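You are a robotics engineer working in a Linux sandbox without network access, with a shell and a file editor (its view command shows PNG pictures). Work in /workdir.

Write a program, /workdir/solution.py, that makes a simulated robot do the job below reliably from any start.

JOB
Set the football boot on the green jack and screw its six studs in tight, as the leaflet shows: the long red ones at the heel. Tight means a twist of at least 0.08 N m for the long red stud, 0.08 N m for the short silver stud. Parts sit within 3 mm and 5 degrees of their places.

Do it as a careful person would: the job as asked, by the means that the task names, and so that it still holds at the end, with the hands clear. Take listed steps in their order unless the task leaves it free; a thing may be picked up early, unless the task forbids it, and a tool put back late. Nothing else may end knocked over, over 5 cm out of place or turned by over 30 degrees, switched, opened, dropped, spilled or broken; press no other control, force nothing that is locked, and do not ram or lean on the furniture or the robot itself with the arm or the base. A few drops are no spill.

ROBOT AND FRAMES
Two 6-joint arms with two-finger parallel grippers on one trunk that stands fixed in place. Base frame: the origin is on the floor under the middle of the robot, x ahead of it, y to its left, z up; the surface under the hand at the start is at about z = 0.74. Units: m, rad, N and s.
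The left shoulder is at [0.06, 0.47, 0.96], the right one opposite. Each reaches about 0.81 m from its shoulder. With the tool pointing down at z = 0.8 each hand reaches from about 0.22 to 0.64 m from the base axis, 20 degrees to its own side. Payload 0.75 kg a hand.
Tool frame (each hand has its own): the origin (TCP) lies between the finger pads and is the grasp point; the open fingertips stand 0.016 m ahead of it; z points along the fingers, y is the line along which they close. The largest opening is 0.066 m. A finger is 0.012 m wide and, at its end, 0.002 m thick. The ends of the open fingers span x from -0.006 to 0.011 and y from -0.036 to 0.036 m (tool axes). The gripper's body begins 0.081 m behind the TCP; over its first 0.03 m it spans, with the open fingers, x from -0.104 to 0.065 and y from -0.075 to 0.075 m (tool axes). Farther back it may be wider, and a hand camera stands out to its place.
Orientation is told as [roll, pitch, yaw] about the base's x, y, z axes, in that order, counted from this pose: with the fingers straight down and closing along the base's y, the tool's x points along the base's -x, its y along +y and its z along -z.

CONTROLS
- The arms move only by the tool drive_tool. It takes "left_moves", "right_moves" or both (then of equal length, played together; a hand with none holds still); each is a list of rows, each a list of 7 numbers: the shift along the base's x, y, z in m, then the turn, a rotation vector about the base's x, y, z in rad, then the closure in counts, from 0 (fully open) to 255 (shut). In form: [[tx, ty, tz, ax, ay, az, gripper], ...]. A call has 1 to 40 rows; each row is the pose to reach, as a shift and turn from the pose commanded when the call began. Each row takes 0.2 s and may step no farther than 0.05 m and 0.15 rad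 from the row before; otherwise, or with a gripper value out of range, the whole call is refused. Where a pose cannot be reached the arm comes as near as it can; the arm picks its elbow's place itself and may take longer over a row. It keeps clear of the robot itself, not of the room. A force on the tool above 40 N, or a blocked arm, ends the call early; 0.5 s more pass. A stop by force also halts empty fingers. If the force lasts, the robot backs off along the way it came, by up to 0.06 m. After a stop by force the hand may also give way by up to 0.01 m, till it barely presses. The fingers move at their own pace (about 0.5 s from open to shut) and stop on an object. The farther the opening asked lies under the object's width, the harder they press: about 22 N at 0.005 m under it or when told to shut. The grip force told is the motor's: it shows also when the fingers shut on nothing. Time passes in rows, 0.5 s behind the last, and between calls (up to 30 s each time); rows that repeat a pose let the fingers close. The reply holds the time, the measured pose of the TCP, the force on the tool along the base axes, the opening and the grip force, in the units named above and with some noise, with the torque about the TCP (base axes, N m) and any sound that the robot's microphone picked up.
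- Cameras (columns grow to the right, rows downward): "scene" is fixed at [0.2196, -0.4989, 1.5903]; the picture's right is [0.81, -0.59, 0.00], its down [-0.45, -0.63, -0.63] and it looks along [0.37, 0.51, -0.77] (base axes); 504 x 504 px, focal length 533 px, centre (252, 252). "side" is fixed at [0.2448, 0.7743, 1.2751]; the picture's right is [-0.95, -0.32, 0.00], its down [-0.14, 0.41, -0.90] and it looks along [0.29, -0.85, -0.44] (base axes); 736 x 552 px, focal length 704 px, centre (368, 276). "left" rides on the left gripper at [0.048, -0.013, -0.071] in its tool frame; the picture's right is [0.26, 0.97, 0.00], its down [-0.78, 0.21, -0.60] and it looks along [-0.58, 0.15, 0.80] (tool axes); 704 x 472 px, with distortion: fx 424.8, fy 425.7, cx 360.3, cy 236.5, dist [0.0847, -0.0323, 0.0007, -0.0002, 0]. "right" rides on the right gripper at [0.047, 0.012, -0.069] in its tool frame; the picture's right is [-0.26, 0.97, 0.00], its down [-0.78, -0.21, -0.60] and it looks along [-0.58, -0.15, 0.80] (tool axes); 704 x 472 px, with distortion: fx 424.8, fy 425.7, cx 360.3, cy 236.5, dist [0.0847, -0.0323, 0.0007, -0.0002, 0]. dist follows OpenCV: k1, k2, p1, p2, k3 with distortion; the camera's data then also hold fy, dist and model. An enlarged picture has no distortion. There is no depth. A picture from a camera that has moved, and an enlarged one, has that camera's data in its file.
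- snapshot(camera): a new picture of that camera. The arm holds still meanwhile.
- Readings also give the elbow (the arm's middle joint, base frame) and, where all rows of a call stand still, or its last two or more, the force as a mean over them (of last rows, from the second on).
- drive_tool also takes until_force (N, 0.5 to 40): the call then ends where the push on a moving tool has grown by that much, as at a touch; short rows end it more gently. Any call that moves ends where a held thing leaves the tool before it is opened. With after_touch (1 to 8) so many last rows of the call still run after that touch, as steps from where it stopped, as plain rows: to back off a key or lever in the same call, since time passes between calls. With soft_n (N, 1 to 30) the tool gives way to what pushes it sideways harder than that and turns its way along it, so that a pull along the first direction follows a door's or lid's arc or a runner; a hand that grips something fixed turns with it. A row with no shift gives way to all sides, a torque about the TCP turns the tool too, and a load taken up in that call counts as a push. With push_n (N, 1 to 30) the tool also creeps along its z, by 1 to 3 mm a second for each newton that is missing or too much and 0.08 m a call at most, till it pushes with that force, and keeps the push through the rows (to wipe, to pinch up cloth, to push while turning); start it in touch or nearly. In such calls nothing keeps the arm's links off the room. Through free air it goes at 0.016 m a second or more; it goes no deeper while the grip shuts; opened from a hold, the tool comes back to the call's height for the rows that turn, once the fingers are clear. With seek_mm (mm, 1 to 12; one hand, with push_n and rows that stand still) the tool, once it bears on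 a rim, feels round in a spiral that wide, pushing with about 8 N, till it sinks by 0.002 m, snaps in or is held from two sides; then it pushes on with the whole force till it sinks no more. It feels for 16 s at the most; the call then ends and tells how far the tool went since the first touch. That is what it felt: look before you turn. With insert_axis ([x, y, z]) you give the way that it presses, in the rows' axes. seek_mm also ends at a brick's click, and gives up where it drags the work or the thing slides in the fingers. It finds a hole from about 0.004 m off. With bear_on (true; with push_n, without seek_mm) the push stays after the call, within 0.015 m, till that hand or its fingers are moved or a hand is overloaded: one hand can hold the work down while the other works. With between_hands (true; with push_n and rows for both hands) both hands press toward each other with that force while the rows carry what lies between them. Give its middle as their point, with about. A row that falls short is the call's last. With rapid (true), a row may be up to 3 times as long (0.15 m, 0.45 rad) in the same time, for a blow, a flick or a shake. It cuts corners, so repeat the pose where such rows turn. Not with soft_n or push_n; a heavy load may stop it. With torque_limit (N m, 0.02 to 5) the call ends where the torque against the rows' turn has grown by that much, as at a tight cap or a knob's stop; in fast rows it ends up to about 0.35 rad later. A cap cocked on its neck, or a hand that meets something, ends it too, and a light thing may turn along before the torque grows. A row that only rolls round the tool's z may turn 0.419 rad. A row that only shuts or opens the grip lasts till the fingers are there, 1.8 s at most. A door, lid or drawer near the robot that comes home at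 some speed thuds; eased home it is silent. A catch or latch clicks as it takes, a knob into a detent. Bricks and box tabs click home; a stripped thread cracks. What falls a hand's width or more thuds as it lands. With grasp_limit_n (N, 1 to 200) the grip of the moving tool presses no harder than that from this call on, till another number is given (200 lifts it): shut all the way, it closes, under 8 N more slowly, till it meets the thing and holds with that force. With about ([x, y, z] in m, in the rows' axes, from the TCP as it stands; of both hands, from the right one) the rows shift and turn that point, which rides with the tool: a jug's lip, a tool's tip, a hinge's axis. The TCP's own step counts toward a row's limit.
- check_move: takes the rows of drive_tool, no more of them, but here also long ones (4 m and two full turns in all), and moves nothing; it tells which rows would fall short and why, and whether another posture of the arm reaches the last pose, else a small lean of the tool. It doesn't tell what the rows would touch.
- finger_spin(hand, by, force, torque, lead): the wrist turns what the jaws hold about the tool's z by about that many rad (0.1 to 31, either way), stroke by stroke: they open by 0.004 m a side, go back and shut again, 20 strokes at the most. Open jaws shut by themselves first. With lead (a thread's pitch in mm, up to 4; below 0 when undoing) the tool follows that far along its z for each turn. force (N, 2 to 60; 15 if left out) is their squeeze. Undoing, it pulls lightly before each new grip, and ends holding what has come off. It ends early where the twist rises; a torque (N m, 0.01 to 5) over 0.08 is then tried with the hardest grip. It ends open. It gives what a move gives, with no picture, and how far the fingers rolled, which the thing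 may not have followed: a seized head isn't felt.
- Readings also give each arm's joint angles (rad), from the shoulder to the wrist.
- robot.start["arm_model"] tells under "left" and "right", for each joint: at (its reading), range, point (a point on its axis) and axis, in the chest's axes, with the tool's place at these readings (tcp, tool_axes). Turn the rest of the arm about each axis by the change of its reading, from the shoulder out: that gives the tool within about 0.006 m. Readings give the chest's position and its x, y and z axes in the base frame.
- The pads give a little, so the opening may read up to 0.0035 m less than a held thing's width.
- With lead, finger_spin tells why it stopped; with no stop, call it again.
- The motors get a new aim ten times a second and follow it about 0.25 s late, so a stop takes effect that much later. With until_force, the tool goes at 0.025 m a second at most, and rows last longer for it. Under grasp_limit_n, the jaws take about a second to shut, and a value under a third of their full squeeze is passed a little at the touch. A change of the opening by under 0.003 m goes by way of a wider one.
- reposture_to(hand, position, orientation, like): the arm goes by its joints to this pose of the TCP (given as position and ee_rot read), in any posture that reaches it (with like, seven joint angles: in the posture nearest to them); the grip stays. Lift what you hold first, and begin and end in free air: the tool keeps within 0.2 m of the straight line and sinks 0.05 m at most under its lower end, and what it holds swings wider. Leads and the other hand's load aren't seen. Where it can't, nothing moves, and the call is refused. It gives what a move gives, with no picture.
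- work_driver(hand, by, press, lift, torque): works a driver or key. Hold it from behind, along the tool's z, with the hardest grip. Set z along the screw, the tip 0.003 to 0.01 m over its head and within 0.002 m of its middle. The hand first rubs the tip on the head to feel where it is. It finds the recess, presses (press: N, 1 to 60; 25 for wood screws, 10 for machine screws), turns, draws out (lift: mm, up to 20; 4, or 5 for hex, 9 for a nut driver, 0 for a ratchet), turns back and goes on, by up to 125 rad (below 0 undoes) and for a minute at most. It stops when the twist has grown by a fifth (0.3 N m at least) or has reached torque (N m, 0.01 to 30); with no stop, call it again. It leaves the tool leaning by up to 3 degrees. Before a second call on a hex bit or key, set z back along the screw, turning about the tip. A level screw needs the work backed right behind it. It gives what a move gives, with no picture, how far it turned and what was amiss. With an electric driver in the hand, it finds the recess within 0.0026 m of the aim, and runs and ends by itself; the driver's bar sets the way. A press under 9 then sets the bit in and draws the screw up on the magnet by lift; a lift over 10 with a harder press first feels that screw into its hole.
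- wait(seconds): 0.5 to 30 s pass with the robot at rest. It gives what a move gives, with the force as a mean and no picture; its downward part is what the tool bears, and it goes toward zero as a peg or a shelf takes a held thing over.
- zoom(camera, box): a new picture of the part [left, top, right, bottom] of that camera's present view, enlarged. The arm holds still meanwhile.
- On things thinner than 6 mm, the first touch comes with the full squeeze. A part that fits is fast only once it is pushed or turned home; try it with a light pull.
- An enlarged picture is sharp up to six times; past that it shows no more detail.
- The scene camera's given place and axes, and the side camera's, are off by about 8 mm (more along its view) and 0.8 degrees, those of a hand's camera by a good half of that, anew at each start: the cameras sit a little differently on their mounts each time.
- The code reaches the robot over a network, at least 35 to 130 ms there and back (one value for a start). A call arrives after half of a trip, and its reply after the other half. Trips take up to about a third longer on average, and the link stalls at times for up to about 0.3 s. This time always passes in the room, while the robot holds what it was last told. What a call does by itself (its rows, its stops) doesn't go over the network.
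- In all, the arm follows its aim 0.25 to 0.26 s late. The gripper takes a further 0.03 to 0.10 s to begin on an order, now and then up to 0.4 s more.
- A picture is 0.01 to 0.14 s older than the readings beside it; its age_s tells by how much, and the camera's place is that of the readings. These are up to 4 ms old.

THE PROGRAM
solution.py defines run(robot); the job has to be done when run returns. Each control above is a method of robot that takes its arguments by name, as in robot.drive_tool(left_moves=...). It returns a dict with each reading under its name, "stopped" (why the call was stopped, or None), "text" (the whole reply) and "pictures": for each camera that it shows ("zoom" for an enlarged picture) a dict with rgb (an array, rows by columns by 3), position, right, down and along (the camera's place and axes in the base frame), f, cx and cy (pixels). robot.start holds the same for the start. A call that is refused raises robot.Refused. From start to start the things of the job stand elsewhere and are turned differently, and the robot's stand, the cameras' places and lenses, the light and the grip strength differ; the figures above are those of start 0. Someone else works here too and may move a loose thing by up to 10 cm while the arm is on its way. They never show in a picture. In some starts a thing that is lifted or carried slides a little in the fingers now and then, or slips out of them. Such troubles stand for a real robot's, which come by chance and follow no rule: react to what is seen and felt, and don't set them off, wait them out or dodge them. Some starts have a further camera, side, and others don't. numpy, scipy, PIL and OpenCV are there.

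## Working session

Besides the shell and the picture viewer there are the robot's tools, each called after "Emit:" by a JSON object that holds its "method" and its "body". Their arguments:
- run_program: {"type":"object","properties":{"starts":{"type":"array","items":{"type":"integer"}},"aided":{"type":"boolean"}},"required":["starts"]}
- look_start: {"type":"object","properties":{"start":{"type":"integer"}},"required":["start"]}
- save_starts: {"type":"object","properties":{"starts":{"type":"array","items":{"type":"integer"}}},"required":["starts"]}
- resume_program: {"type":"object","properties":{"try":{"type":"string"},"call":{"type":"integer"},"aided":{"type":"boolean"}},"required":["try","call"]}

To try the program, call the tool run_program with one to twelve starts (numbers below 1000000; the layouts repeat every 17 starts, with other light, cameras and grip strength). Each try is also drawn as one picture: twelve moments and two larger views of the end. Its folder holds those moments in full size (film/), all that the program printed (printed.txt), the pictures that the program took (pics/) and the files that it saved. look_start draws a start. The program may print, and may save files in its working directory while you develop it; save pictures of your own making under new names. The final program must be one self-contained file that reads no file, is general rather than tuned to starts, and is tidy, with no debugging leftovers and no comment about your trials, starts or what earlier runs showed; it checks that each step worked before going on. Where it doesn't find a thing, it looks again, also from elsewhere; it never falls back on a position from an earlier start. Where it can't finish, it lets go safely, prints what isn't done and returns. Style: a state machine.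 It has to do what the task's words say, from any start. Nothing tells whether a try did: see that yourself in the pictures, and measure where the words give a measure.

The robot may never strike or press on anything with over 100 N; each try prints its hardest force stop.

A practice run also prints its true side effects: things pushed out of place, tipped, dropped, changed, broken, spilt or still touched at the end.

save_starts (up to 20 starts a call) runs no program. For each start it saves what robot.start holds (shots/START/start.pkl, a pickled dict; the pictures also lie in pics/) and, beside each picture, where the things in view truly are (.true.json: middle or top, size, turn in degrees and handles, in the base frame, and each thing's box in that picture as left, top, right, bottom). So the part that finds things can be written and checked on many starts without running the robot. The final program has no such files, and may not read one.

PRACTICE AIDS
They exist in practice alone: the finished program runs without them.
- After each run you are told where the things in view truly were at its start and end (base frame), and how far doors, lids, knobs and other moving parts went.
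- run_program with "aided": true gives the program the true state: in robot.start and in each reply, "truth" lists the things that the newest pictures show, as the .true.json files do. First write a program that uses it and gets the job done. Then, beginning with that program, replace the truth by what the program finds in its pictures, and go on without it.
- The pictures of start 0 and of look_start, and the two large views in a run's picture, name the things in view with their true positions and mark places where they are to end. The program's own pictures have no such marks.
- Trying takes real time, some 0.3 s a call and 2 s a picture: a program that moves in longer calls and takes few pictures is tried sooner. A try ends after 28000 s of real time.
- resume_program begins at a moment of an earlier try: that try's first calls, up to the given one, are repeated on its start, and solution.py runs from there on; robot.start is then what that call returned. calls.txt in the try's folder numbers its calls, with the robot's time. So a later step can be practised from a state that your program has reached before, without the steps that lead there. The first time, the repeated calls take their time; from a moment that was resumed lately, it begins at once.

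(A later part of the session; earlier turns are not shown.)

```bash
cd /workdir && cat src/a_head.py src/b_arm.py
```

```text
"""Sets the football boot on the jack and screws its six studs in.

The jack stands beyond the reach of an upright tool, so the hands lean and turn each stud
about its own axis in strokes of a sixth of a turn. Every picture of a known part also
calibrates the arm that took it. Poses are 4 x 4 matrices; units are m, rad and N.
"""
from itertools import product

import cv2
import numpy as np
from scipy import ndimage
from scipy.spatial.transform import Rotation

MM = 0.001
DEG = np.pi / 180
X, Y, Z = np.eye(3)
TABLE = 0.74

# Boot frame: y towards the toe, z out of the sole, z = 0 at the sockets' mouths.
SOCKETS = MM * np.array([[-20.5, -86.9, 0], [20.5, -86.9, 0], [-26.0, 26.87, 0],
                         [24.0, 26.87, 0], [-22.14, 76.33, 0], [25.86, 76.33, 0]])
HEEL, FOREFOOT = (0, 1), (2, 3, 4, 5)
SOCKET_RING, SOCKET_BOSS = 4.25 * MM, 6.5 * MM
SOLE_ON_BOARD = TABLE + 130 * MM
SOLE_ON_JACK = 161 * MM
SOLE_AREA = 0.0148
BALANCE_EDGE = MM * np.array([-32.3, -10, -7])
LAST_HOLE = MM * np.array([0, -82.2, -108])
BOOT_WEIGHT = 2.0

# Jack frame: on the table under the plate's middle, y towards the fork.
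PLATE = MM * np.array([44.7, 114.7, 15.55])
PLATE_ROUNDING = 4.55 * MM
BOLTS = np.array([[sx * 32 * MM, sy * 100 * MM, PLATE[2]] for sx in (1, -1) for sy in (1, -1)])
WASHER = 8.08 * MM
PIN_TOP = MM * np.array([0, -82.2, 68.2])
PIN_RADIUS = 4.37 * MM
FORK = MM * np.array([[x, 76, 118] for x in (-32, -20, 20, 32)])

# Block frame: the middle of its top, x along it. Stud frame: under the hexagon, x to a flat.
BLOCK_TOP = TABLE + 20 * MM
SEATS = MM * np.array([[x, y, 0] for x in (-50, 0, 50) for y in (-25, 25)])
FLATS = 16 * MM
HEX_HEIGHT = 7 * MM
STUD_HEIGHT = {'silver': 12.7 * MM, 'red': 17.7 * MM}
SHANK_LENGTH = 5 * MM
SHANK_RADIUS = 2.5 * MM

# Hand: the corners of a fingertip's inner face, the finger's edges, and the cameras' mounts.
OPEN = 0.066
TIP_NEAR, TIP_FAR = MM * np.array([8.3, 0, 16.9]), MM * np.array([-1.6, 0, 16.9])
TIP = (TIP_NEAR + TIP_FAR) / 2
TIP_THICKNESS = 2.15 * MM
OUTER_EDGE, INNER_EDGE = np.array([0.207, 0.417, -1]), np.array([-0.345, 0.092, -1])
MOUNTS = {'left': [0.04823, -0.01276, -0.07021, -0.54403, -0.41814, 1.26401],
          'right': [0.04786, 0.01282, -0.07003, -0.44838, -0.5819, 1.75895]}
HAND_LENGTH = 0.2
EASY_REACH, FULL_REACH = 0.578, 0.597

# Covariance of the pose of a part that may have been pushed about on the table.
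MOVED = np.diag([0.01, 0.01, 0, 0, 0, 0.1]) ** 2


class Setback(Exception):
    """A step did not work."""


# ---------------------------------------------------------------- geometry

def unit(v):
    return v / np.maximum(np.linalg.norm(v, axis=-1, keepdims=True), 1e-12)


def pose(place=(0, 0, 0), axes=None):
    result = np.eye(4)
    result[:3, 3] = place
    if axes is not None:
        result[:3, :3] = axes
    return result


def turn(vector):
    return cv2.Rodrigues(np.asarray(vector, float))[0]


def from_vector(v):
    return pose(v[:3], turn(v[3:]))


def to_vector(frame):
    return np.r_[frame[:3, 3], Rotation.from_matrix(frame[:3, :3]).as_rotvec()]


def inverse(frame):
    return pose(-frame[:3, 3] @ frame[:3, :3], frame[:3, :3].T)


def carry(frame, points):
    return np.asarray(points) @ frame[:3, :3].T + frame[:3, 3]


def heading_of(v):
    return np.arctan2(v[1], v[0])


def wrapped(angle, period=2 * np.pi):
    return (angle + period / 2) % period - period / 2


def tilt_of(frame):
    return np.arccos(np.clip(frame[2, 2], -1, 1))


def leaning(heading, lean):
    """Axes of a tool whose fingers point down and, by the lean, towards the heading."""
    return turn(heading * Z) @ turn(-lean * Y) @ np.diag([-1.0, 1.0, -1.0])


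def tool_at(place, axes, point=TIP):
    """Pose of the tool that has one of its points at the given place."""
    return pose(place - axes @ point, axes)


def eased(count):
    return (1 - np.cos(np.pi * np.arange(1, count + 1) / count)) / 2


# ---------------------------------------------------------------- arms

class Link:
    """The robot and its latest readings."""

    def __init__(self, robot):
        self.robot = robot
        self.reading = robot.start

    def call(self, control, **arguments):
        try:
            reply = getattr(self.robot, control)(**arguments)
        except self.robot.Refused as refusal:
            raise Setback(f'{control} was refused: {refusal}')
        if 'left_position' in reply:
            self.reading = reply
        return reply


class Arm:
    """Kinematics, calibration and friction-compensated motion of one arm."""

    JOINTS = [0, 1, 3, 4, 5, 6]
    # Spread of the calibration: joint offsets, the base's pose and the camera's mount.
    SPREAD = np.r_[0.02, 0.01, 0.01, 0.04, 0.04, 0.04, [0.006] * 3, 0.003, 0.003, 0.001,
                   0.003, 0.003, 0.007, [0.006] * 3]
    STIFFNESS = np.array([80.0, 80.0, 80.0, 30.0, 40.0, 20.0])
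    DEAD_BAND = np.array([2.8, 3.0, 7.5, 3.5, 4.5, 4.5]) / 1000
    DEAD_BAND_PER_LOAD = np.array([0, 1.0, 0, 0, 0, 0]) / 1000
    SAG_PER_LOAD = np.array([0, 1.75, 1.7, 0, 0, 0]) / 1000
    UNSTEADINESS = np.array([0.3, 0.4, 0.5, 0.5, 0.4, 0.3]) * MM
    LEARNING = np.array([0.25, 0.35, 0.2, 0.1, 0.1, 0.1])
    TRIM_RANGE = np.array([2, 8, 4, 2, 3, 2]) / 1000

    def __init__(self, link, side):
        self.link, self.side = link, side
        model = link.reading['arm_model'][side]
        chest = pose(link.reading['chest position'], np.array(link.reading['chest axes']).T)
        self.zero = np.array(model['at'])[self.JOINTS]
        self.limits = np.array(model['range'])[self.JOINTS]
        self.points = carry(chest, model['point'])[self.JOINTS]
        self.axes = unit(np.array(model['axis'])[self.JOINTS] @ chest[:3, :3].T)
        tool_axes = Rotation.from_matrix(np.array(model['tool_axes']).T).as_matrix()
        self.rest = chest @ pose(model['tcp'], tool_axes)
        self.shoulder = self.points[1]
        self.outward = np.sign(self.shoulder[1])
        self.lens = Lens(link.reading['pictures'][side])
        self.calibration = np.zeros(18)
        self.reading_offset = np.zeros(3)
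        self.commanded = self.read_pose()
        self.opening = OPEN
        self.load = 0.0
        self.trim, self.extra_band = np.zeros((2, 6))

    def read(self, name):
        return np.array(self.link.reading[f'{self.side}_{name}'])

    def read_pose(self):
        axes = Rotation.from_euler('xyz', self.read('ee_rot')).as_matrix() @ leaning(0, 0)
        return pose(self.read('position'), axes)

    def chain(self, joints):
        """The tool's pose, and a point and the axis of each joint, as the motors have it."""
        frame, points, axes = np.eye(4), [], []
        for point, axis, angle in zip(self.points, self.axes, joints - self.zero):
            points.append(carry(frame, point))
            axes.append(frame[:3, :3] @ axis)
            rotation = turn(axis * angle)
            frame = frame @ pose(point - rotation @ point, rotation)
        return frame @ self.rest, np.array(points), np.array(axes)

    def unchain(self, goal, joints):
        """The joint angles at which the chain ends at the goal; None out of reach."""
        joints = np.array(joints, float)
        for _ in range(40):
            frame, points, axes = self.chain(joints)
            miss = np.r_[goal[:3, 3] - frame[:3, 3], to_vector(goal @ inverse(frame))[3:]]
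            if np.abs(miss).max() < 2e-6:
                return joints
            slope = np.vstack([np.cross(axes, frame[:3, 3] - points).T, axes.T])
            step = np.linalg.solve(slope.T @ slope + 1e-7 * np.eye(6), slope.T @ miss)
            joints += step * min(1.0, 0.4 / np.abs(step).max())
        return None

    def joints(self, read_pose=None):
        """The motors' angles, refined by the finer reading of the tool's pose."""
        coarse = self.read('joint angles')[self.JOINTS]
        if read_pose is None:
            read_pose = pose(self.reading_offset) @ self.read_pose()
        fine = self.unchain(read_pose, coarse)
        return coarse if fine is None else fine

    def base(self):
        return pose(self.shoulder) @ from_vector(self.calibration[6:12]) @ pose(-self.shoulder)

    def mount(self):
        return from_vector(MOUNTS[self.side]) @ from_vector(self.calibration[12:])

    def tool(self, joints=None):
        """Where the tool truly is."""
        joints = self.joints() if joints is None else joints
        return self.base() @ self.chain(joints + self.calibration[:6])[0]

    def stretch(self, goal):
        """How far the wrist is from the shoulder with the tool at the goal."""
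        return np.linalg.norm(carry(inverse(self.base()) @ goal, -HAND_LENGTH * Z) - self.shoulder)

    def solve(self, goal, near=None):
        """The motors' angles that truly bring the tool to the goal; None if there are none."""
        if self.stretch(goal) > FULL_REACH:
            return None
        if near is None:
            swing = heading_of(carry(goal, -HAND_LENGTH * Z) - self.shoulder)
            roll = wrapped(heading_of(goal[:3, 1]) - np.pi / 2 - swing)
            near = np.array([swing * self.axes[0, 2], 0.4, 1.3, 0, 1.3, roll * self.axes[5, 2]])
        joints = self.unchain(inverse(self.base()) @ goal, near + self.calibration[:6])
        if joints is None:
            return None
        joints -= self.calibration[:6]
        free = np.all((joints > self.limits[:, 0] + 0.06) & (joints < self.limits[:, 1] - 0.11))
        return joints if free and joints[4] > 0.12 else None

    def bearing(self, place):
        return heading_of(place - self.shoulder)

    def aim(self, joints, sense, push=None):
        """The command that brings the joints here, each moving in the given sense."""
        frame, points, axes = self.chain(joints)
        weights = ((2, 11.8, (points[1] + points[2]) / 2), (3, 9.8, (points[2] + points[4]) / 2),
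                   (4, 3.9, points[4]), (6, 9.8, carry(frame, [-0.008, 0, -0.11])))
        torque = np.zeros(6)
        for count, weight, centre in weights:
            torque[:count] -= weight * np.cross(axes[:count], centre - points[:count])[:, 2]
        force = self.load * Z + (0 if push is None else push)
        bend = np.cross(axes, carry(frame, TIP) - points) @ force / self.STIFFNESS
        band = self.DEAD_BAND + self.DEAD_BAND_PER_LOAD * (np.abs(torque) + self.load) + self.extra_band
        return self.chain(joints + sense * band - self.SAG_PER_LOAD * torque + bend + self.trim)[0]

    def send(self, commands, **options):
        """Plays commanded poses, one a row, splitting steps that are too long."""
        frames, before = [], self.commanded
        for command in commands:
            step = to_vector(inverse(before) @ command)
            parts = int(max(np.linalg.norm(step[:3]) / 0.045, np.linalg.norm(step[3:]) / 0.13)) + 1
            frames += [before @ from_vector(step * (k + 1) / parts) for k in range(parts)]
            before = command
        closure = float(np.clip(255 * (1 - self.opening / OPEN), 0, 255))
        while frames:
            batch, frames = frames[:40], frames[40:]
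            rows = [[*(frame[:3, 3] - self.commanded[:3, 3]).tolist(),
                     *to_vector(frame @ inverse(self.commanded))[3:].tolist(), closure]
                    for frame in batch]
            reply = self.link.call('drive_tool', **{f'{self.side}_moves': rows}, **options)
            if reply['stopped']:
                self.commanded = self.read_pose()
                raise Setback(reply['stopped'])
            self.commanded = batch[-1]

    def follow(self, path, push=None, rest=1, **options):
        """Moves through joint angles, leading each joint by its dead band."""
        path = np.array([self.joints(), *path])
        sense, commands = np.zeros(6), []
        for k in range(1, len(path)):
            ahead = path[min(k + 1, len(path) - 1)] - path[k - 1]
            sense = np.clip(sense + ahead / 0.0006, -1, 1)
            commands.append(self.aim(path[k], sense, push))
        self.send(commands + commands[-1:] * rest, **options)

    def trace(self, goals, **options):
        """Moves the tool through poses, one a row."""
        path = [self.joints()]
        for goal in goals:
            path.append(self.solve(goal, path[-1]))
            if path[-1] is None:
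                raise Setback(f'the {self.side} hand cannot reach {goal[:3, 3].round(3)}')
        self.follow(path[1:], **options)

    def line(self, goal, speed=0.08, **options):
        """Moves the fingertips straight to the goal."""
        start = self.tool() @ pose(TIP)
        step = to_vector(inverse(start) @ goal @ pose(TIP))
        seconds = max(np.linalg.norm(step[:3]), 0.2 * np.linalg.norm(step[3:])) / speed
        shares = eased(int(seconds / 0.2) + 2)
        self.trace([start @ from_vector(step * s) @ pose(-TIP) for s in shares], **options)

    def swing(self, goal, speed=0.6):
        """Moves to the goal by the joints, never sinking under the lower of the two ends."""
        start, end = self.joints(), self.solve(goal)
        if end is None:
            raise Setback(f'the {self.side} hand cannot reach {goal[:3, 3].round(3)}')
        travel = np.abs((end - start) * [1.5, 1.5, 1.2, 0.7, 0.7, 0.7]).max()
        heights = self.tool(start)[2, 3], goal[2, 3]
        path = []
        for share in eased(int(travel / speed / 0.2) + 3):
            joints = start + share * (end - start)
            place = self.tool(joints)[:3, 3]
            dip = max(0.0, np.interp(share, (0, 1), heights) - place[2])
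            joints[1] -= dip / np.linalg.norm((place - self.shoulder)[:2])
            path.append(joints)
        self.follow(path)

    def miss(self, goal):
        return carry(goal, TIP) - carry(self.tool(), TIP)

    def nudge(self, goal):
        """Moves towards a near goal by the fewest joints that will do, and learns their friction."""
        start = self.joints()
        frame, points, axes = self.chain(start + self.calibration[:6])
        slope = np.vstack([np.cross(axes, carry(frame, TIP) - points).T, 0.05 * axes.T])
        miss = np.r_[self.miss(goal), 0.05 * to_vector(goal @ inverse(self.tool()))[3:]]
        steps = [np.linalg.lstsq(slope * used, miss, rcond=1e-6)[0] * used for used in product((0, 1), repeat=6)]
        step = min(steps[1:], key=lambda s: np.sum((slope @ s - miss) ** 2) + np.sum(self.UNSTEADINESS[s != 0] ** 2))
        sense = np.sign(step)
        shares = [*eased(int(np.abs(step).max() / 0.01) + 2), 1, 1]
        self.send([self.aim(start + share * step, sense) for share in shares] + [self.aim(start + step, 0)])
        short = np.clip(start + step - self.joints(), -0.006, 0.006) * np.abs(sense) * self.LEARNING
        note('nudge', miss[:3] * 1000, 'step', step * 1000, 'short', (start + step - self.joints()) * 1000)  # dbg
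        self.trim = np.clip(self.trim + short, -self.TRIM_RANGE, self.TRIM_RANGE)
        self.extra_band = np.clip(self.extra_band + sense * short, -self.TRIM_RANGE, self.TRIM_RANGE)

    def settle(self, goal, across=0.7 * MM, height=MM, tries=8):
        """Nudges until the fingertips rest at the goal; tells whether they do."""
        for left in range(tries, -1, -1):
            miss = self.miss(goal)
            if np.linalg.norm(miss[:2]) < across and abs(miss[2]) < height:
                return True
            if left:
                self.nudge(goal)
        return False

    def grip(self, opening, squeeze=200):
        self.opening = opening
        self.send([self.commanded] * 2, grasp_limit_n=squeeze)
        return float(self.read('finger_gap'))

    def reposture(self, place, heading):
        """Goes to an upright pose by the robot's own means, which fixes the commanded pose."""
        self.link.call('reposture_to', hand=self.side, position=[float(v) for v in place],
                       orientation=[0.0, 0.0, float(heading)])
        self.commanded = pose(place, leaning(heading, 0))

    def pause(self, rows=2):
        self.send([self.commanded] * rows)

    def snapshot(self):
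        view = View(self.link.call('snapshot', camera=self.side)['pictures'][self.side], self)
        offset = self.chain(view.joints)[0][:3, 3] - self.read('position')
        self.reading_offset = (self.reading_offset + offset) / 2
        return view
```

```bash
cd /workdir && cat src/c_see.py
```

```text
# ---------------------------------------------------------------- pictures

class Lens:
    """Maps between points in a camera's frame and its pixels."""

    def __init__(self, picture):
        self.size = np.array(picture['rgb'].shape[1::-1])
        self.focal = np.array([picture['f'], picture.get('fy', picture['f'])])
        self.centre = np.array([picture['cx'], picture['cy']])
        self.distortion = np.array(picture.get('dist', np.zeros(5)), float)

    def bend(self, flat):
        k1, k2, p1, p2, k3 = self.distortion
        x, y = flat[..., 0], flat[..., 1]
        r = np.minimum(x * x + y * y, 1.5)
        radial = 1 + r * (k1 + r * (k2 + r * k3))
        return np.stack([x * radial + 2 * p1 * x * y + p2 * (r + 2 * x * x),
                         y * radial + 2 * p2 * x * y + p1 * (r + 2 * y * y)], -1)

    def pixels(self, points):
        flat = points[..., :2] / np.maximum(points[..., 2:], 0.005)
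        return self.centre + self.focal * self.bend(np.clip(flat, -5, 5))

    def rays(self, pixels):
        bent = (np.asarray(pixels, float) - self.centre) / self.focal
        flat = bent.copy()
        for _ in range(6):
            flat += bent - self.bend(flat)
        return np.concatenate([flat, np.ones_like(flat[..., :1])], -1)

    def clear_of_fingers(self, mount, gap, margin):
        """Mask of the pixels that the fingers do not hide."""
        hidden = np.zeros(self.size[::-1], np.uint8)
        for side in (1, -1):
            outer = TIP_NEAR + TIP_THICKNESS * Y
            corners = np.array([outer + 0.02 * OUTER_EDGE, outer, TIP_NEAR, TIP_FAR,
                                TIP_FAR + 0.02 * INNER_EDGE, TIP_NEAR + 0.02 * INNER_EDGE * [-0.6, 1, 1]])
            spots = self.pixels(carry(inverse(mount), (corners + gap / 2 * Y) * [1, side, 1]))
            for end, tip in ((0, 1), (4, 3), (5, 2)):
                spots[end] += 1200 * unit(spots[end] - spots[tip])
            cv2.fillConvexPoly(hidden, cv2.convexHull(spots.astype(np.int32)), 1)
        hidden[[0, -1]] = hidden[:, [0, -1]] = 1
        return cv2.distanceTransform(1 - hidden, cv2.DIST_L2, 3) > margin


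def sample(image, pixels, order=1):
    """The image's values at pixel coordinates, which count from the picture's corner."""
    return ndimage.map_coordinates(image, [pixels[..., 1] - 0.5, pixels[..., 0] - 0.5],
                                   order=order, mode='nearest')


class View:
    """A picture, and the pose of the camera that took it."""

    def __init__(self, picture, arm=None):
        self.lens, self.arm = Lens(picture), arm
        self.rgb = cv2.GaussianBlur(picture['rgb'].astype(np.float32), (0, 0), 0.8)
        self.red, self.green, self.blue = np.moveaxis(self.rgb, -1, 0)
        axes = np.array([picture['right'], picture['down'], picture['along']]).T
        self.told = pose(picture['position'], Rotation.from_matrix(axes).as_matrix())
        self.clear = np.ones(self.red.shape, bool)
        if arm:
            self.joints = arm.joints(self.told @ inverse(from_vector(MOUNTS[arm.side])))
            self.gap = float(arm.read('finger_gap'))
            self.clear = self.lens.clear_of_fingers(arm.mount(), self.gap, self.lens.focal[0] / 140)

    def camera(self):
        return self.arm.tool(self.joints) @ self.arm.mount() if self.arm else self.told

    def pixels(self, points):
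        return self.lens.pixels(carry(inverse(self.camera()), points))

    def on_plane(self, pixels, frame):
        """Where pixels lie on the frame's xy plane, and the area that each covers there."""
        camera = inverse(frame) @ self.camera()
        rays = self.lens.rays(pixels) @ camera[:3, :3].T
        drop = np.maximum(-rays[..., 2], 0.02)
        depth = camera[2, 3] / drop
        return camera[:3, 3] + depth[..., None] * rays, depth ** 2 / drop / self.lens.focal.prod()

    def shows(self, pixels):
        return sample(self.clear, pixels, 0)

    def cyan(self):
        return (self.blue - self.red > 0.25 * self.blue + 5) & (self.green - self.red > 25) \
            & (self.blue > 0.92 * self.green)

    def dark_green(self):
        return (self.green > 1.15 * self.red + 3) & (self.green > 1.03 * self.blue)

    def scarlet(self):
        return (self.red > 2.3 * self.green + 10) & (self.red > 2.0 * self.blue)

    def warmth(self):
        return np.log((self.red + 4) / (self.blue + 4))


def blobs(mask, least=1):
    """The connected parts of a mask, each as the pixels of its points."""
    labels, _ = ndimage.label(mask)
    parts = []
    for label, box in enumerate(ndimage.find_objects(labels), 1):
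        rows, columns = np.nonzero(labels[box] == label)
        if len(rows) >= least:
            parts.append(np.c_[columns + box[1].start, rows + box[0].start] + 0.5)
    return parts


def largest_patch(view, mask, height):
    """Area, and level pose along its length, of the largest patch of a mask within the arms' range."""
    best = 0.0, None
    for part in blobs(ndimage.binary_opening(mask, iterations=2), 60):
        points, areas = view.on_plane(part, pose(height * Z))
        middle = np.average(points, axis=0, weights=areas)
        spread, axes = np.linalg.eigh(np.cov(points[:, :2].T, aweights=areas))
        if 0.25 < middle[0] < 0.75 and abs(middle[1]) < 0.6 and spread[1] < 0.1 ** 2 and areas.sum() > best[0]:
            best = areas.sum(), pose(middle + height * Z, turn((heading_of(axes[:, 1]) - np.pi / 2) * Z))
    return best


def match_pattern(model, seen, tolerance):
    """Lays a flat pattern over seen points; gives the shift and turn and the pairs of indices."""
    model, seen = model[:, 0] + 1j * model[:, 1], seen[:, 0] + 1j * seen[:, 1]
    guesses = [(1, 0)] + [(1, s - m) for m in model for s in seen]
    for a, b in zip(*np.triu_indices(len(model), 1)):
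        span = model[b] - model[a]
        alike = np.abs(np.abs(seen[:, None] - seen) - abs(span)) < 2 * tolerance
        for c, d in zip(*np.nonzero(alike)):
            spin = np.exp(1j * np.angle((seen[d] - seen[c]) / span))
            guesses.append((spin, (seen[c] + seen[d] - spin * (model[a] + model[b])) / 2))
    best = -np.inf, np.eye(4), []
    for spin, shift in guesses if len(seen) else []:
        laid = spin * model + shift
        distance = np.abs(laid[:, None] - seen)
        near = distance.min(1) < tolerance
        moved = min(np.abs(laid - model).mean() / 0.06, 1)
        score = np.sum(1 - 0.3 * distance.min(1)[near] / tolerance) - 0.6 * moved
        if score > best[0]:
            best = (score, pose([shift.real, shift.imag, 0], turn(np.angle(spin) * Z)),
                    [(k, distance[k].argmin()) for k in np.flatnonzero(near)])
    return best[1:]


class Marks:
    """Points of a part, each seen on a line in the picture: through a pixel, across a normal."""

    def __init__(self, points, pixels, normals, noise):
        self.points, self.pixels, self.weights = points, pixels, normals / noise

    @classmethod
    def spots(cls, points, pixels, noise):
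        return cls(np.repeat(points, 2, 0), np.repeat(pixels, 2, 0),
                   np.tile(np.eye(2), (len(points), 1)), noise)

    def misfit(self, lens, frame):
        return ((lens.pixels(carry(frame, self.points)) - self.pixels) * self.weights).sum(1)

    def linearised(self, lens, frame, slack):
        """Misfit and its slope by the part's pose, with stray marks weighted down."""
        misfit = self.misfit(lens, frame)
        slope = np.array([self.misfit(lens, frame @ from_vector(1e-6 * e)) - misfit for e in np.eye(6)]).T / 1e-6
        weight = 1 / np.sqrt(1 + (misfit / slack) ** 2)
        return misfit * weight, slope * weight[:, None]

    def fit(self, lens, frame, expected, spread, slack=2.0):
        """The part's pose in the camera that fits the marks and, loosely, the expected pose."""
        firmness = np.linalg.inv(spread)
        for loosened in (30, 10, 3, 1, 1, 1):
            misfit, slope = self.linearised(lens, frame, slack * loosened)
            pull = firmness @ to_vector(inverse(expected) @ frame)
            frame = frame @ from_vector(-np.linalg.solve(slope.T @ slope + firmness, slope.T @ misfit + pull))
        return frame


def edge_normals(lens, frame, outline):
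    """Pixels of an outline (points, tangents, outward directions) and its outward normals there."""
    points, tangents, outwards = outline
    pixels = lens.pixels(carry(frame, points))
    along = unit(lens.pixels(carry(frame, points + 1e-4 * tangents)) - pixels)
    normals = along[:, ::-1] * [1, -1]
    outward = lens.pixels(carry(frame, points + 1e-4 * outwards)) - pixels
    return pixels, normals * np.sign((outward * normals).sum(1))[:, None]


def edge_marks(image, clear, lens, frame, outline, reach, contrast, noise):
    """Finds where the image falls most steeply across an outline, within so many pixels."""
    pixels, normals = edge_normals(lens, frame, outline)
    steps = np.arange(-reach, reach + 0.1, 0.2)
    profiles = sample(image, pixels[:, None] + steps[:, None] * normals[:, None])
    fall = -5 * ndimage.gaussian_filter1d(profiles, 4, axis=1, order=1, mode='nearest')
    found = pixels + steps[fall.argmax(1), None] * normals
    good = (fall.max(1) > contrast) & sample(clear, found, 0)
    return Marks(outline[0][good], found[good], normals[good], noise)


def slide_onto(mask, lens, frame, outline, reach):
    """Shifts a part across the view to where its outline best rims the mask."""
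    pixels, normals = edge_normals(lens, frame, outline)
    steps = np.arange(-reach, reach + 1, 3.0)
    shifts = np.stack(np.meshgrid(steps, steps), -1).reshape(-1, 1, 2)
    soft = cv2.GaussianBlur(mask.astype(np.float32), (0, 0), 3)
    score = (sample(soft, pixels + shifts - 5 * normals) - sample(soft, pixels + shifts + 5 * normals)).sum(1)
    depth = carry(frame, outline[0])[:, 2].mean()
    return pose([*(shifts[score.argmax(), 0] / lens.focal * depth), 0]) @ frame


def finger_outline(gap):
    rows = []
    for side in ([1, 1, 1], [1, -1, 1]):
        for start, along, outward, lengths in (
                (TIP_NEAR + TIP_THICKNESS * Y, OUTER_EDGE, Y, np.linspace(2, 22, 10)),
                (TIP_NEAR, -X, Z, np.linspace(2.5, 7.5, 4)),
                (TIP_FAR, INNER_EDGE, -Y, np.linspace(2, 22, 10))):
            rows += [np.array([start + s * MM * along + gap / 2 * Y, along, outward]) * side for s in lengths]
    return np.moveaxis(rows, 1, 0)


def jack_outline(eye):
    """Where the jack's green ends, seen from the eye: at the plate's rim, the washers and the pin."""
    rows, radius = [], PLATE_ROUNDING
    for outward, count in ((X, 14), (-X, 14), (Y, 7), (-Y, 7)):
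        along = np.cross(Z, outward)
        core = outward * (PLATE - radius)
        core = core + Z * (radius if (eye - core) @ outward > radius else PLATE[2] - radius)
        normal = unit(np.cross(along, eye - core))
        normal *= np.sign(normal @ outward)
        half = np.abs(along) @ PLATE - 8 * MM
        rows += [(core + radius * normal + s * along, along, normal) for s in np.linspace(-half, half, count)]
    for bolt in BOLTS:
        for angle in np.arange(12) * 30 * DEG:
            spoke = turn(angle * Z)[:, 0]
            facing = spoke @ unit(eye - bolt)
            if facing > -0.35:
                rows.append((bolt + WASHER * spoke + MM * Z * (facing < 0), np.cross(Z, spoke), -spoke))
    across = unit(np.cross(Z, eye - PIN_TOP))
    if unit(eye - PIN_TOP)[2] < 0.93:
        rows += [(PIN_TOP + side * PIN_RADIUS * across - depth * MM * Z, Z, -side * across)
                 for side in (1, -1) for depth in (4, 7, 10, 13)]
    up = unit(np.cross(eye - PIN_TOP, across))
    crown = PIN_TOP + np.cross(Z, across) * (PIN_RADIUS - 2 * MM) + 2 * MM * (up - Z)
    rows += [(crown + s * MM * across, across, -up) for s in (-0.5, 0, 0.5)]
    return np.moveaxis(rows, 1, 0)


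def ring(radius, height, count=24, phase=0.0):
    angles = phase + 2 * np.pi * np.arange(count) / count
    return np.c_[radius * np.cos(angles), radius * np.sin(angles), np.full(count, height)]


def hexagon(height):
    return ring(FLATS / np.sqrt(3), height, 6, 30 * DEG)


def hull_centre(pixels):
    moments = cv2.moments(cv2.convexHull(pixels.astype(np.float32)))
    return np.array([moments['m10'], moments['m01']]) / max(moments['m00'], 1e-9)


def socket_spots(view, sole):
    """Middles of the brass-ringed holes in the cyan sole, which lies near the given pose."""
    blue, blueness = cv2.GaussianBlur(view.blue, (0, 0), 1), view.blue - view.red
    near_cyan = ndimage.maximum_filter(np.where(view.cyan(), blue, 0), 41)
    pits = np.argwhere((blue == ndimage.minimum_filter(blue, 7)) & (blue < 0.75 * near_cyan) & view.clear)
    steps = np.linspace(-1, 1, 41) * SOCKET_BOSS
    disc = np.array([[x, y, 0] for x in steps for y in steps if np.hypot(x, y) <= SOCKET_BOSS])
    frame, places = inverse(view.camera()) @ sole, []
    for place in view.on_plane(pits[:, ::-1] + 0.5, sole)[0]:
        for share in (0.3, 0.6, 0.8, 0.9, 0.9):
            rim = view.lens.pixels(carry(frame, place + ring(SOCKET_BOSS, 0)))
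            level = np.percentile(sample(blueness, rim), 70)
            if level < 30 or np.mean(sample(blueness, rim) > 0.4 * level) < share:
                break
            patch = sample(blueness, view.lens.pixels(carry(frame, place + disc)))
            weight = np.clip((0.8 - patch / level) / 0.6, 0, 1) + 1e-6
            place = place + np.average(disc, axis=0, weights=weight)
        else:
            size = weight.mean() * (SOCKET_BOSS / SOCKET_RING) ** 2
            if 0.5 < size < 1.8 and view.shows(rim).all() and all(np.linalg.norm(place - p) > 0.01 for p in places):
                places.append(place)
    return view.lens.pixels(carry(frame, np.reshape(places, (-1, 3))))


def stud_spots(view, plane):
    """Middles and colours of the stud-sized red and silver patches just over a plane."""
    warmth, bright = view.warmth(), view.rgb.max(2)
    warm = view.clear & (warmth > np.percentile(warmth[view.clear], 35))
    grey = (warmth < np.percentile(warmth[warm], 25) - 0.2) & (bright > 0.5 * np.median(bright[warm]))
    spots, colours = [], []
    for colour, mask in (('red', view.scarlet()), ('silver', grey)):
        for part in blobs(ndimage.binary_fill_holes(ndimage.binary_closing(mask, iterations=2)), 20):
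            hull = cv2.convexHull(part.astype(np.float32))
            spot = hull_centre(part)
            place = carry(plane, view.on_plane(spot, plane)[0])
            depth = carry(inverse(view.camera()), place)[2]
            width, length = np.sort(cv2.minAreaRect(hull)[1]) * depth / view.lens.focal[0]
            if 9 * MM < width and 13 * MM < length < 30 * MM and view.shows(part).all():
                spots.append(spot)
                colours.append(colour)
    return np.reshape(spots, (-1, 2)), colours


def coloured_part(colour):
    """Corners of the part of a stud that shows its colour; silver flats mirror what is round them."""
    top = STUD_HEIGHT[colour]
    flats = [hexagon(0)] if colour == 'red' else []
    return np.vstack([hexagon(HEX_HEIGHT), ring(5.2 * MM, top - 1.5 * MM), ring(3.5 * MM, top), *flats])


# ---------------------------------------------------------------- survey

class Survey:
    """Finds the arms' calibrations and the parts' poses that best fit all sightings so far."""

    JITTER = np.r_[[0.15 * MM] * 3, [0.0006] * 3]

    def __init__(self, arms):
        self.arms = arms
        self.guesses = []
        self.sightings = []
        self.spread = np.concatenate([Arm.SPREAD for _ in arms])
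        self.values = np.zeros(len(self.spread))
        self.covariance = np.diag(self.spread ** 2)

    def add_part(self, guess, height=0.006, tilt=0.002):
        """Takes in a part that rests near the guessed pose; gives its number."""
        self.guesses.append(guess)
        self.spread = np.r_[self.spread, 0.03, 0.03, height, tilt, tilt, 0.2]
        self.values = np.r_[self.values, np.zeros(6)]
        self.adjust(1)
        return len(self.guesses) - 1

    def columns(self, part):
        start = 18 * len(self.arms) + 6 * part
        return slice(start, start + 6)

    def where(self, part):
        return self.guesses[part] @ from_vector(self.values[self.columns(part)])

    def relative(self, arm, joints, part):
        """A part's pose in an arm's camera and its slope by all values; no part means the fingers."""
        frame, points, axes = arm.chain(joints + arm.calibration[:6])
        base = arm.base()
        camera = base @ frame @ arm.mount()
        body = base @ frame if part is None else self.where(part)

        def turns(points, axes):
            return -np.vstack([(np.cross(axes, body[:3, 3] - points) @ body[:3, :3]).T, (axes @ body[:3, :3]).T])

        def shifts(axes):
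            return -np.vstack([(axes @ body[:3, :3]).T, np.zeros((3, 3))])

        slope = np.zeros((6, len(self.values)))
        own = slope[:, 18 * self.arms.index(arm):]
        own[:, 12:18] = np.hstack([shifts(camera[:3, :3].T), turns(camera[:3, 3], camera[:3, :3].T)])
        if part is not None:
            own[:, :12] = np.hstack([turns(carry(base, points), axes @ base[:3, :3].T),
                                     shifts(np.eye(3)), turns(arm.shoulder, np.eye(3))])
            slope[:, self.columns(part)] = np.eye(6)
        return inverse(camera) @ body, slope

    def jitter(self, frame):
        """Covariance of a part's pose in a camera that comes from the camera's unsteadiness."""
        axes = frame[:3, :3].T
        lever = np.block([[axes, axes @ np.cross(np.eye(3), frame[:3, 3]).T], [np.zeros((3, 3)), axes]])
        return lever * self.JITTER ** 2 @ lever.T

    def expect(self, view, part):
        """The pose that a part should have in a view, and its covariance."""
        frame, slope = self.relative(view.arm, view.joints, part)
        return frame, slope @ self.covariance @ slope.T + self.jitter(frame)

    def weigh(self, view, frame, marks):
        """Boils marks down to six weighted equations for the part's pose near the given one."""
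        misfit, slope = marks.linearised(view.lens, frame, 2.0)
        basis, slope = np.linalg.qr(slope)
        scale = np.linalg.inv(np.linalg.cholesky(np.eye(len(slope)) + slope @ self.jitter(frame) @ slope.T))
        return scale @ basis.T @ misfit, scale @ slope

    def surprise(self, view, part, frame, marks):
        """By how many standard deviations a sighting disagrees with the earlier ones."""
        expected, spread = self.expect(view, part)
        misfit, weight = self.weigh(view, frame, marks)
        misfit = misfit + weight @ to_vector(inverse(frame) @ expected)
        return np.sqrt(misfit @ np.linalg.solve(np.eye(len(misfit)) + weight @ spread @ weight.T, misfit))

    def add_sighting(self, view, part, frame, marks):
        self.sightings.append((view.arm, view.joints, part, frame, *self.weigh(view, frame, marks)))
        self.adjust(2)

    def adjust(self, rounds):
        for _ in range(rounds):
            firmness, pull = np.diag(self.spread ** -2.0), self.values / self.spread ** 2
            for arm, joints, part, frame, misfit, weight in self.sightings:
                expected, slope = self.relative(arm, joints, part)
                slope = weight @ slope
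                firmness += slope.T @ slope
                pull += slope.T @ (misfit + weight @ to_vector(inverse(frame) @ expected))
            self.covariance = np.linalg.inv(firmness)
            self.values = self.values - self.covariance @ pull
            for number, arm in enumerate(self.arms):
                arm.calibration = self.values[18 * number:18 * number + 18]
```

```bash
cd /workdir && cat src/d_look.py src/e_job.py
```

```text
# ---------------------------------------------------------------- looking

class Bench:
    """What is known of the boot, the jack and the stud block, and the ways to look at them."""

    HAND = np.array([[x, y, z] for x, z in ((-0.104, -0.081), (0.075, -0.06), (0, 0.017), (0, -0.2))
                     for y in (-0.06, 0.06)])

    def __init__(self, arms):
        self.arms = arms
        self.survey = Survey(arms)
        self.parts = {}
        self.seated_studs = {}
        self.random = np.random.default_rng(0)

    def where(self, name):
        return self.survey.where(self.parts[name])

    def put(self, name, guess, **spread):
        self.parts[name] = self.survey.add_part(guess, **spread)

    def viewpoint(self, arm, points, heading, lean, distance, floor):
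        """A pose of the tool, about as wished and over the floor, whose camera sees the points."""
        count, middle, mount = 6000, points.mean(0), arm.mount()
        off = self.random.normal(size=(count, 4))
        angles = [heading, -lean, 0] + off[:, :3] * [25 * DEG, 12 * DEG, 12 * DEG]
        axes = Rotation.from_euler('ZYZ', angles).as_matrix() @ leaning(0, 0)
        clear = arm.lens.clear_of_fingers(mount, arm.opening, 22)
        aimed = arm.lens.size * self.random.uniform((0.3, 0.2), (0.7, 0.7), (count, 2))
        sight = carry(mount, unit(arm.lens.rays(aimed)) * distance * np.exp(0.25 * off[:, 3:]))
        places = middle - np.einsum('nij,nj->ni', axes, sight)
        in_tool = np.einsum('nji,nkj->nki', axes, points - places[:, None])
        hidden = 1 - sample(clear, arm.lens.pixels(carry(inverse(mount), in_tool)), 0).mean(1)
        hand = places[:, None] + np.einsum('nij,kj->nki', axes, self.HAND)
        stretch = np.linalg.norm(places - HAND_LENGTH * axes[:, :, 2] - arm.shoulder, axis=1)
        other = carry(self.other(arm).tool(), self.HAND)
        apart = np.linalg.norm(hand[:, :, None] - other, axis=-1).min((1, 2))
        free = ((hand[..., 2].min(1) > floor) & (hand[..., 0].min(1) > 0.16) & (hand[..., 0].max(1) < 0.64)
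                & (apart > 0.09) & (stretch > 0.27) & (stretch < EASY_REACH - 0.008))
        cost = 40 * hidden + (off ** 2).sum(1)
        for k in sorted(np.flatnonzero(free), key=cost.__getitem__)[:60]:
            if arm.solve(pose(places[k], axes[k])) is not None:
                return pose(places[k], axes[k])
        raise Setback(f'the {arm.side} hand finds no place to look from')

    def other(self, arm):
        return self.arms[1 - self.arms.index(arm)]

    def look(self, arm, points, aside=0.0, lean=0.0, distance=0.25, floor=TABLE + 0.19):
        heading = arm.bearing(points.mean(0)) + aside
        arm.swing(self.viewpoint(arm, points, heading, lean, distance, floor))
        return arm.snapshot()

    def see_fingers(self, views):
        """Finds how the camera sits on its hand from the outline of the fingers."""
        view = views[-1]
        bright = np.max([each.rgb.max(2) for each in views], axis=0)
        outline = finger_outline(view.gap)
        expected, spread = self.survey.expect(view, None)
        frame = slide_onto(bright < 0.42 * np.median(bright[20:70, 200:500]), view.lens, expected, outline, 45)
        for reach in (22, 12, 6, 3):
            marks = edge_marks(-bright, np.ones_like(view.clear), view.lens, frame, outline, reach, 8, 0.5)
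            frame = marks.fit(view.lens, frame, expected, spread)
        fitting = np.sum(np.abs(marks.misfit(view.lens, frame)) < 2)
        note('fingers', view.arm.side, fitting, to_vector(inverse(expected) @ frame) * 1000)  # dbg
        if fitting >= 36:
            self.survey.add_sighting(view, None, frame, marks)
        return fitting >= 36

    def spot(self, name, views):
        """Takes in the rough pose of the boot or the jack from the view that shows most of it."""
        colour, height, area = {'boot': (View.cyan, SOLE_ON_BOARD, SOLE_AREA),
                                'jack': (View.dark_green, TABLE + PLATE[2], 4 * PLATE[0] * PLATE[1])}[name]
        seen, guess = max((largest_patch(view, colour(view) & view.clear, height) for view in views),
                          key=lambda patch: patch[0])
        note('spot', name, seen / area, None if guess is None else to_vector(guess))  # dbg
        if seen < 0.2 * area:
            return None
        if guess[1, 1] > 0:
            guess = guess @ pose(axes=turn(np.pi * Z))
        return guess @ pose(-PLATE[2] * Z * (name == 'jack'))

    def socket_marks(self, view, sole, tolerance):
        """The sockets in a view of a sole that lies in the plane of the given pose, and its pose there."""
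        spots = socket_spots(view, sole)
        shift, pairs = match_pattern(SOCKETS, view.on_plane(spots, sole)[0], tolerance)
        sockets, found = np.reshape(pairs, (-1, 2)).astype(int).T
        return Marks.spots(SOCKETS[sockets], spots[found], 0.15), sole @ shift

    def sight(self, view, name, frame, marks, **spread):
        """Adds a sighting of a part, which counts as moved if it is not where it was."""
        surprise = self.survey.surprise(view, self.parts[name], frame, marks)
        note('sight', name, view.arm.side, len(marks.points), 'surprise %.1f' % surprise, 'misfit %.2f' % np.std(marks.misfit(view.lens, frame)), to_vector(inverse(self.survey.expect(view, self.parts[name])[0]) @ frame) * 1000)  # dbg
        if surprise > 9:
            before, now = self.where(name), view.camera() @ frame
            swivel = heading_of(now[:3, 1]) - heading_of(before[:3, 1])
            self.put(name, pose([*now[:2, 3], before[2, 3]], turn(swivel * Z) @ before[:3, :3]), **spread)
            if self.survey.surprise(view, self.parts[name], frame, marks) > 9:
                return False
        self.survey.add_sighting(view, self.parts[name], frame, marks)
        return True

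    def see_boot(self, view, least=4):
        marks, sole = self.socket_marks(view, self.where('boot'), 14 * MM)
        if len(marks.points) < 2 * least:
            note('boot not seen', len(marks.points) // 2)  # dbg
            return False
        spread = self.survey.expect(view, self.parts['boot'])[1] + MOVED
        frame = inverse(view.camera()) @ sole
        frame = marks.fit(view.lens, frame, frame, spread)
        return np.abs(marks.misfit(view.lens, frame)).max() < 6 and self.sight(view, 'boot', frame, marks)

    def see_held_boot(self, view, guess):
        """The pose of the boot, which hangs in a hand near the guessed pose; None if it does not."""
        spread = np.diag([0.02, 0.02, 0.02, 0.2, 0.1, 0.1]) ** 2
        for tolerance in (16 * MM, 4 * MM):
            marks, sole = self.socket_marks(view, guess, tolerance)
            if len(marks.points) < 8:
                return None
            frame = inverse(view.camera()) @ sole
            frame = marks.fit(view.lens, frame, frame, spread)
            guess = view.camera() @ frame
        note('held boot', len(marks.points) // 2, 'misfit %.2f' % np.abs(marks.misfit(view.lens, frame)).max())  # dbg
        return guess if np.sort(np.abs(marks.misfit(view.lens, frame)))[7] < 4 else None

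    def see_jack(self, view):
        expected, spread = self.survey.expect(view, self.parts['jack'])
        frame, reaches = expected, (6, 3)
        if np.trace(spread[:3, :3]) > (2 * MM) ** 2:
            frame = slide_onto(view.dark_green(), view.lens, frame, jack_outline(inverse(frame)[:3, 3]), 75)
            reaches = (25, 18, 12, 8, 5, 3)
        for reach in reaches:
            marks = edge_marks(view.green - 1.15 * view.red, view.clear, view.lens, frame,
                               jack_outline(inverse(frame)[:3, 3]), reach, 4, 0.6)
            frame = marks.fit(view.lens, frame, expected, spread)
        fitting = np.sum(np.abs(marks.misfit(view.lens, frame)) < 2)
        surprise = self.survey.surprise(view, self.parts['jack'], frame, marks)
        note('jack', view.arm.side, fitting, len(marks.points), 'surprise %.1f' % surprise, to_vector(inverse(expected) @ frame) * 1000)  # dbg
        draw('jack', view, marks, frame)  # dbg
        if fitting < 45 or surprise > 9:
            return False
        self.survey.add_sighting(view, self.parts['jack'], frame, marks)
        return True


# ---------------------------------------------------------------- the job

class Job:
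    """The state machine: each state is a method that returns the next one."""

    def __init__(self, robot):
        self.link = Link(robot)
        self.left, self.right = Arm(self.link, 'left'), Arm(self.link, 'right')
        self.bench = Bench([self.left, self.right])
        self.views = []

    def run(self, state):
        while state:
            checkpoint(self, state)  # dbg
            state = state()

    def park(self, arm):
        arm.swing(pose([0.3, 0.36 * arm.outward, TABLE + 0.29], leaning(0, 0)))

    def look_round(self):
        """Sweeps both cameras over the table, which also shows how they sit on the hands."""
        for arm in self.bench.arms:
            arm.reposture([0.32, 0.26 * arm.outward, TABLE + 0.3], 0)
        for arm in self.bench.arms:
            views = [arm.snapshot()]
            for heading in (-45, 15):
                arm.swing(pose([0.32, 0.22 * arm.outward, TABLE + 0.3], leaning(heading * DEG * arm.outward, 0)))
                views.append(arm.snapshot())
            if not self.bench.see_fingers(views):
                raise Setback(f'the {arm.side} camera does not show its fingers')
            self.views += views
        return self.find_boot

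    def find_boot(self):
        bench = self.bench
        self.park(self.right)
        guess = bench.spot('boot', self.views)
        if guess is None:
            raise Setback('the boot is not in view')
        bench.put('boot', guess, height=0.002)
        for aside, lean, distance in ((0, 0, 0.3), (25, 20, 0.24), (-35, 35, 0.22), (-20, 5, 0.22)):
            view = bench.look(self.left, carry(bench.where('boot'), SOCKETS), aside * DEG, lean * DEG, distance)
            bench.see_boot(view, 5)
        return self.find_jack

    def find_jack(self):
        bench = self.bench
        guess = bench.spot('jack', self.views)
        if guess is None:
            raise Setback('the jack is not in view')
        bench.put('jack', guess, height=0.002)
        for arm in bench.arms:
            for aside, lean in ((0, 0), (20 * arm.outward, 10)):
                points = carry(bench.where('jack'), BOLTS * [1.4, 1.15, 1])
                bench.see_jack(bench.look(arm, points, aside * DEG, lean * DEG, 0.33))
            self.park(arm)
        note('boot', to_vector(bench.where('boot')) * 1000, 'jack', to_vector(bench.where('jack')) * 1000)  # dbg
        note(self.left.calibration * 1000, self.right.calibration * 1000)  # dbg
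        return self.reach_for_boot

    def boot_grasp(self):
        """The tool's pose where the boot balances, leaning sideways only as far as the reach asks."""
        over_jack = self.bench.where('jack') @ pose((SOLE_ON_JACK + 0.02) * Z)
        for sideways in np.arange(8, 26, 2) * DEG:
            axes = turn(sideways * Y)
            grasp = tool_at(BALANCE_EDGE + axes @ (MM * np.array([30.7, 0, -7])), axes @ leaning(90 * DEG, 40 * DEG))
            if max(self.left.stretch(sole @ grasp) for sole in (over_jack, self.bench.where('boot'))) < EASY_REACH:
                break
        note('sideways', sideways / DEG)  # dbg
        return grasp, axes[:, 2]

    def reach_for_boot(self):
        arm, bench = self.left, self.bench
        self.grasp, self.way_out = self.boot_grasp()
        at_waist = pose(-14 * MM * Y) @ self.grasp
        arm.swing(bench.where('boot') @ pose(0.08 * self.way_out) @ at_waist)
        bench.see_boot(arm.snapshot())
        arm.line(bench.where('boot') @ pose(0.04 * self.way_out) @ at_waist)
        bench.see_boot(arm.snapshot())
        arm.line(bench.where('boot') @ at_waist, 0.04)
        arm.line(bench.where('boot') @ self.grasp, 0.02)
        arm.settle(bench.where('boot') @ self.grasp, MM, MM)
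        note('miss', arm.miss(bench.where('boot') @ self.grasp) * 1000)  # dbg
        return self.grip_boot

    def grip_boot(self):
        arm = self.left
        gap = arm.grip(0)
        st(arm, 'gripped')  # dbg
        if not 0.052 < gap < 0.065:
            raise Setback('the fingers are not round the boot')
        self.grasp = inverse(self.bench.where('boot')) @ arm.tool()
        arm.load = BOOT_WEIGHT
        start = arm.tool()
        arm.line(pose(0.03 * Z) @ start, 0.02)
        arm.line(pose(0.095 * Z) @ start, 0.06)
        return self.carry_boot

    def seated(self):
        return self.bench.where('jack') @ pose(SOLE_ON_JACK * Z)

    def carry_boot(self):
        bench = self.bench
        over = pose(0.055 * Z) @ self.seated()
        self.left.swing(over @ self.grasp, 0.35)
        points = np.vstack([carry(over, SOCKETS), carry(self.seated(), SOCKETS), carry(bench.where('jack'), BOLTS)])
        bench.see_jack(bench.look(self.right, points, 0, 0, 0.33, TABLE + 0.27))
        return self.align_boot

    def held_boot(self):
        """The held boot's pose over the jack, as the right camera sees it."""
        boot = self.bench.see_held_boot(self.right.snapshot(), self.left.tool() @ inverse(self.grasp))
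        if boot is None:
            raise Setback('the boot is not seen in the hand')
        self.grasp = inverse(boot) @ self.left.tool()
        boot = inverse(self.bench.where('jack')) @ boot
        note('boot in jack', to_vector(boot) * 1000, 'hole-pin', (carry(boot, LAST_HOLE) - PIN_TOP) * 1000, 'tip in boot', carry(self.grasp, TIP) * 1000)  # dbg
        return boot

    def align_boot(self):
        """Brings the last's hole over the pin. The boot hinges between the fingers, so its pitch is let be."""
        arm, jack = self.left, self.bench.where('jack')
        boot = self.held_boot()
        for height in (18 * MM, 6 * MM, 2 * MM, 0, 0, -MM, -MM, -2 * MM, -2 * MM, -2 * MM, -3 * MM, -3 * MM, -3 * MM):
            pitch = np.arcsin(boot[2, 1])
            goal = jack @ tool_at(PIN_TOP + height * Z, turn(pitch * X), LAST_HOLE) @ self.grasp
            if height > 3 * MM:
                arm.line(goal, 0.015)
            if height > 0:
                arm.settle(goal, 0.7 * MM, 1.5 * MM)
            else:
                arm.nudge(goal)
            boot = self.held_boot()
            if (carry(boot, LAST_HOLE) - PIN_TOP)[2] < -2.5 * MM:
                break
        peek('side', carry(jack, PIN_TOP), 0.06)  # dbg
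        return self.lower_boot

    def lower_boot(self):
        arm = self.left
        for k in range(4):
            if k == 0: start = arm.tool()
            arm.line(pose(-4 * MM * (k + 1) * Z) @ start, 0.01)
            self.held_boot()
            peek('side', carry(self.bench.where('jack'), PIN_TOP), 0.06); tb()  # dbg
        arm.load = 0
        arm.line(arm.tool())
        arm.grip(OPEN)
        self.held_boot()
        arm.line(pose(self.seated()[:3, :3] @ (0.05 * self.way_out - 0.01 * Y)) @ arm.tool(), 0.03)
        self.grasp = inverse(self.seated()) @ arm.tool()
        self.held_boot()
        peek('side', carry(self.bench.where('jack'), 0.1 * Z), 0.15); tb()  # dbg
        return self.done

    def done(self):
        return None


def run(robot):
    job = Job(robot)
    job.run(job.look_round)
```

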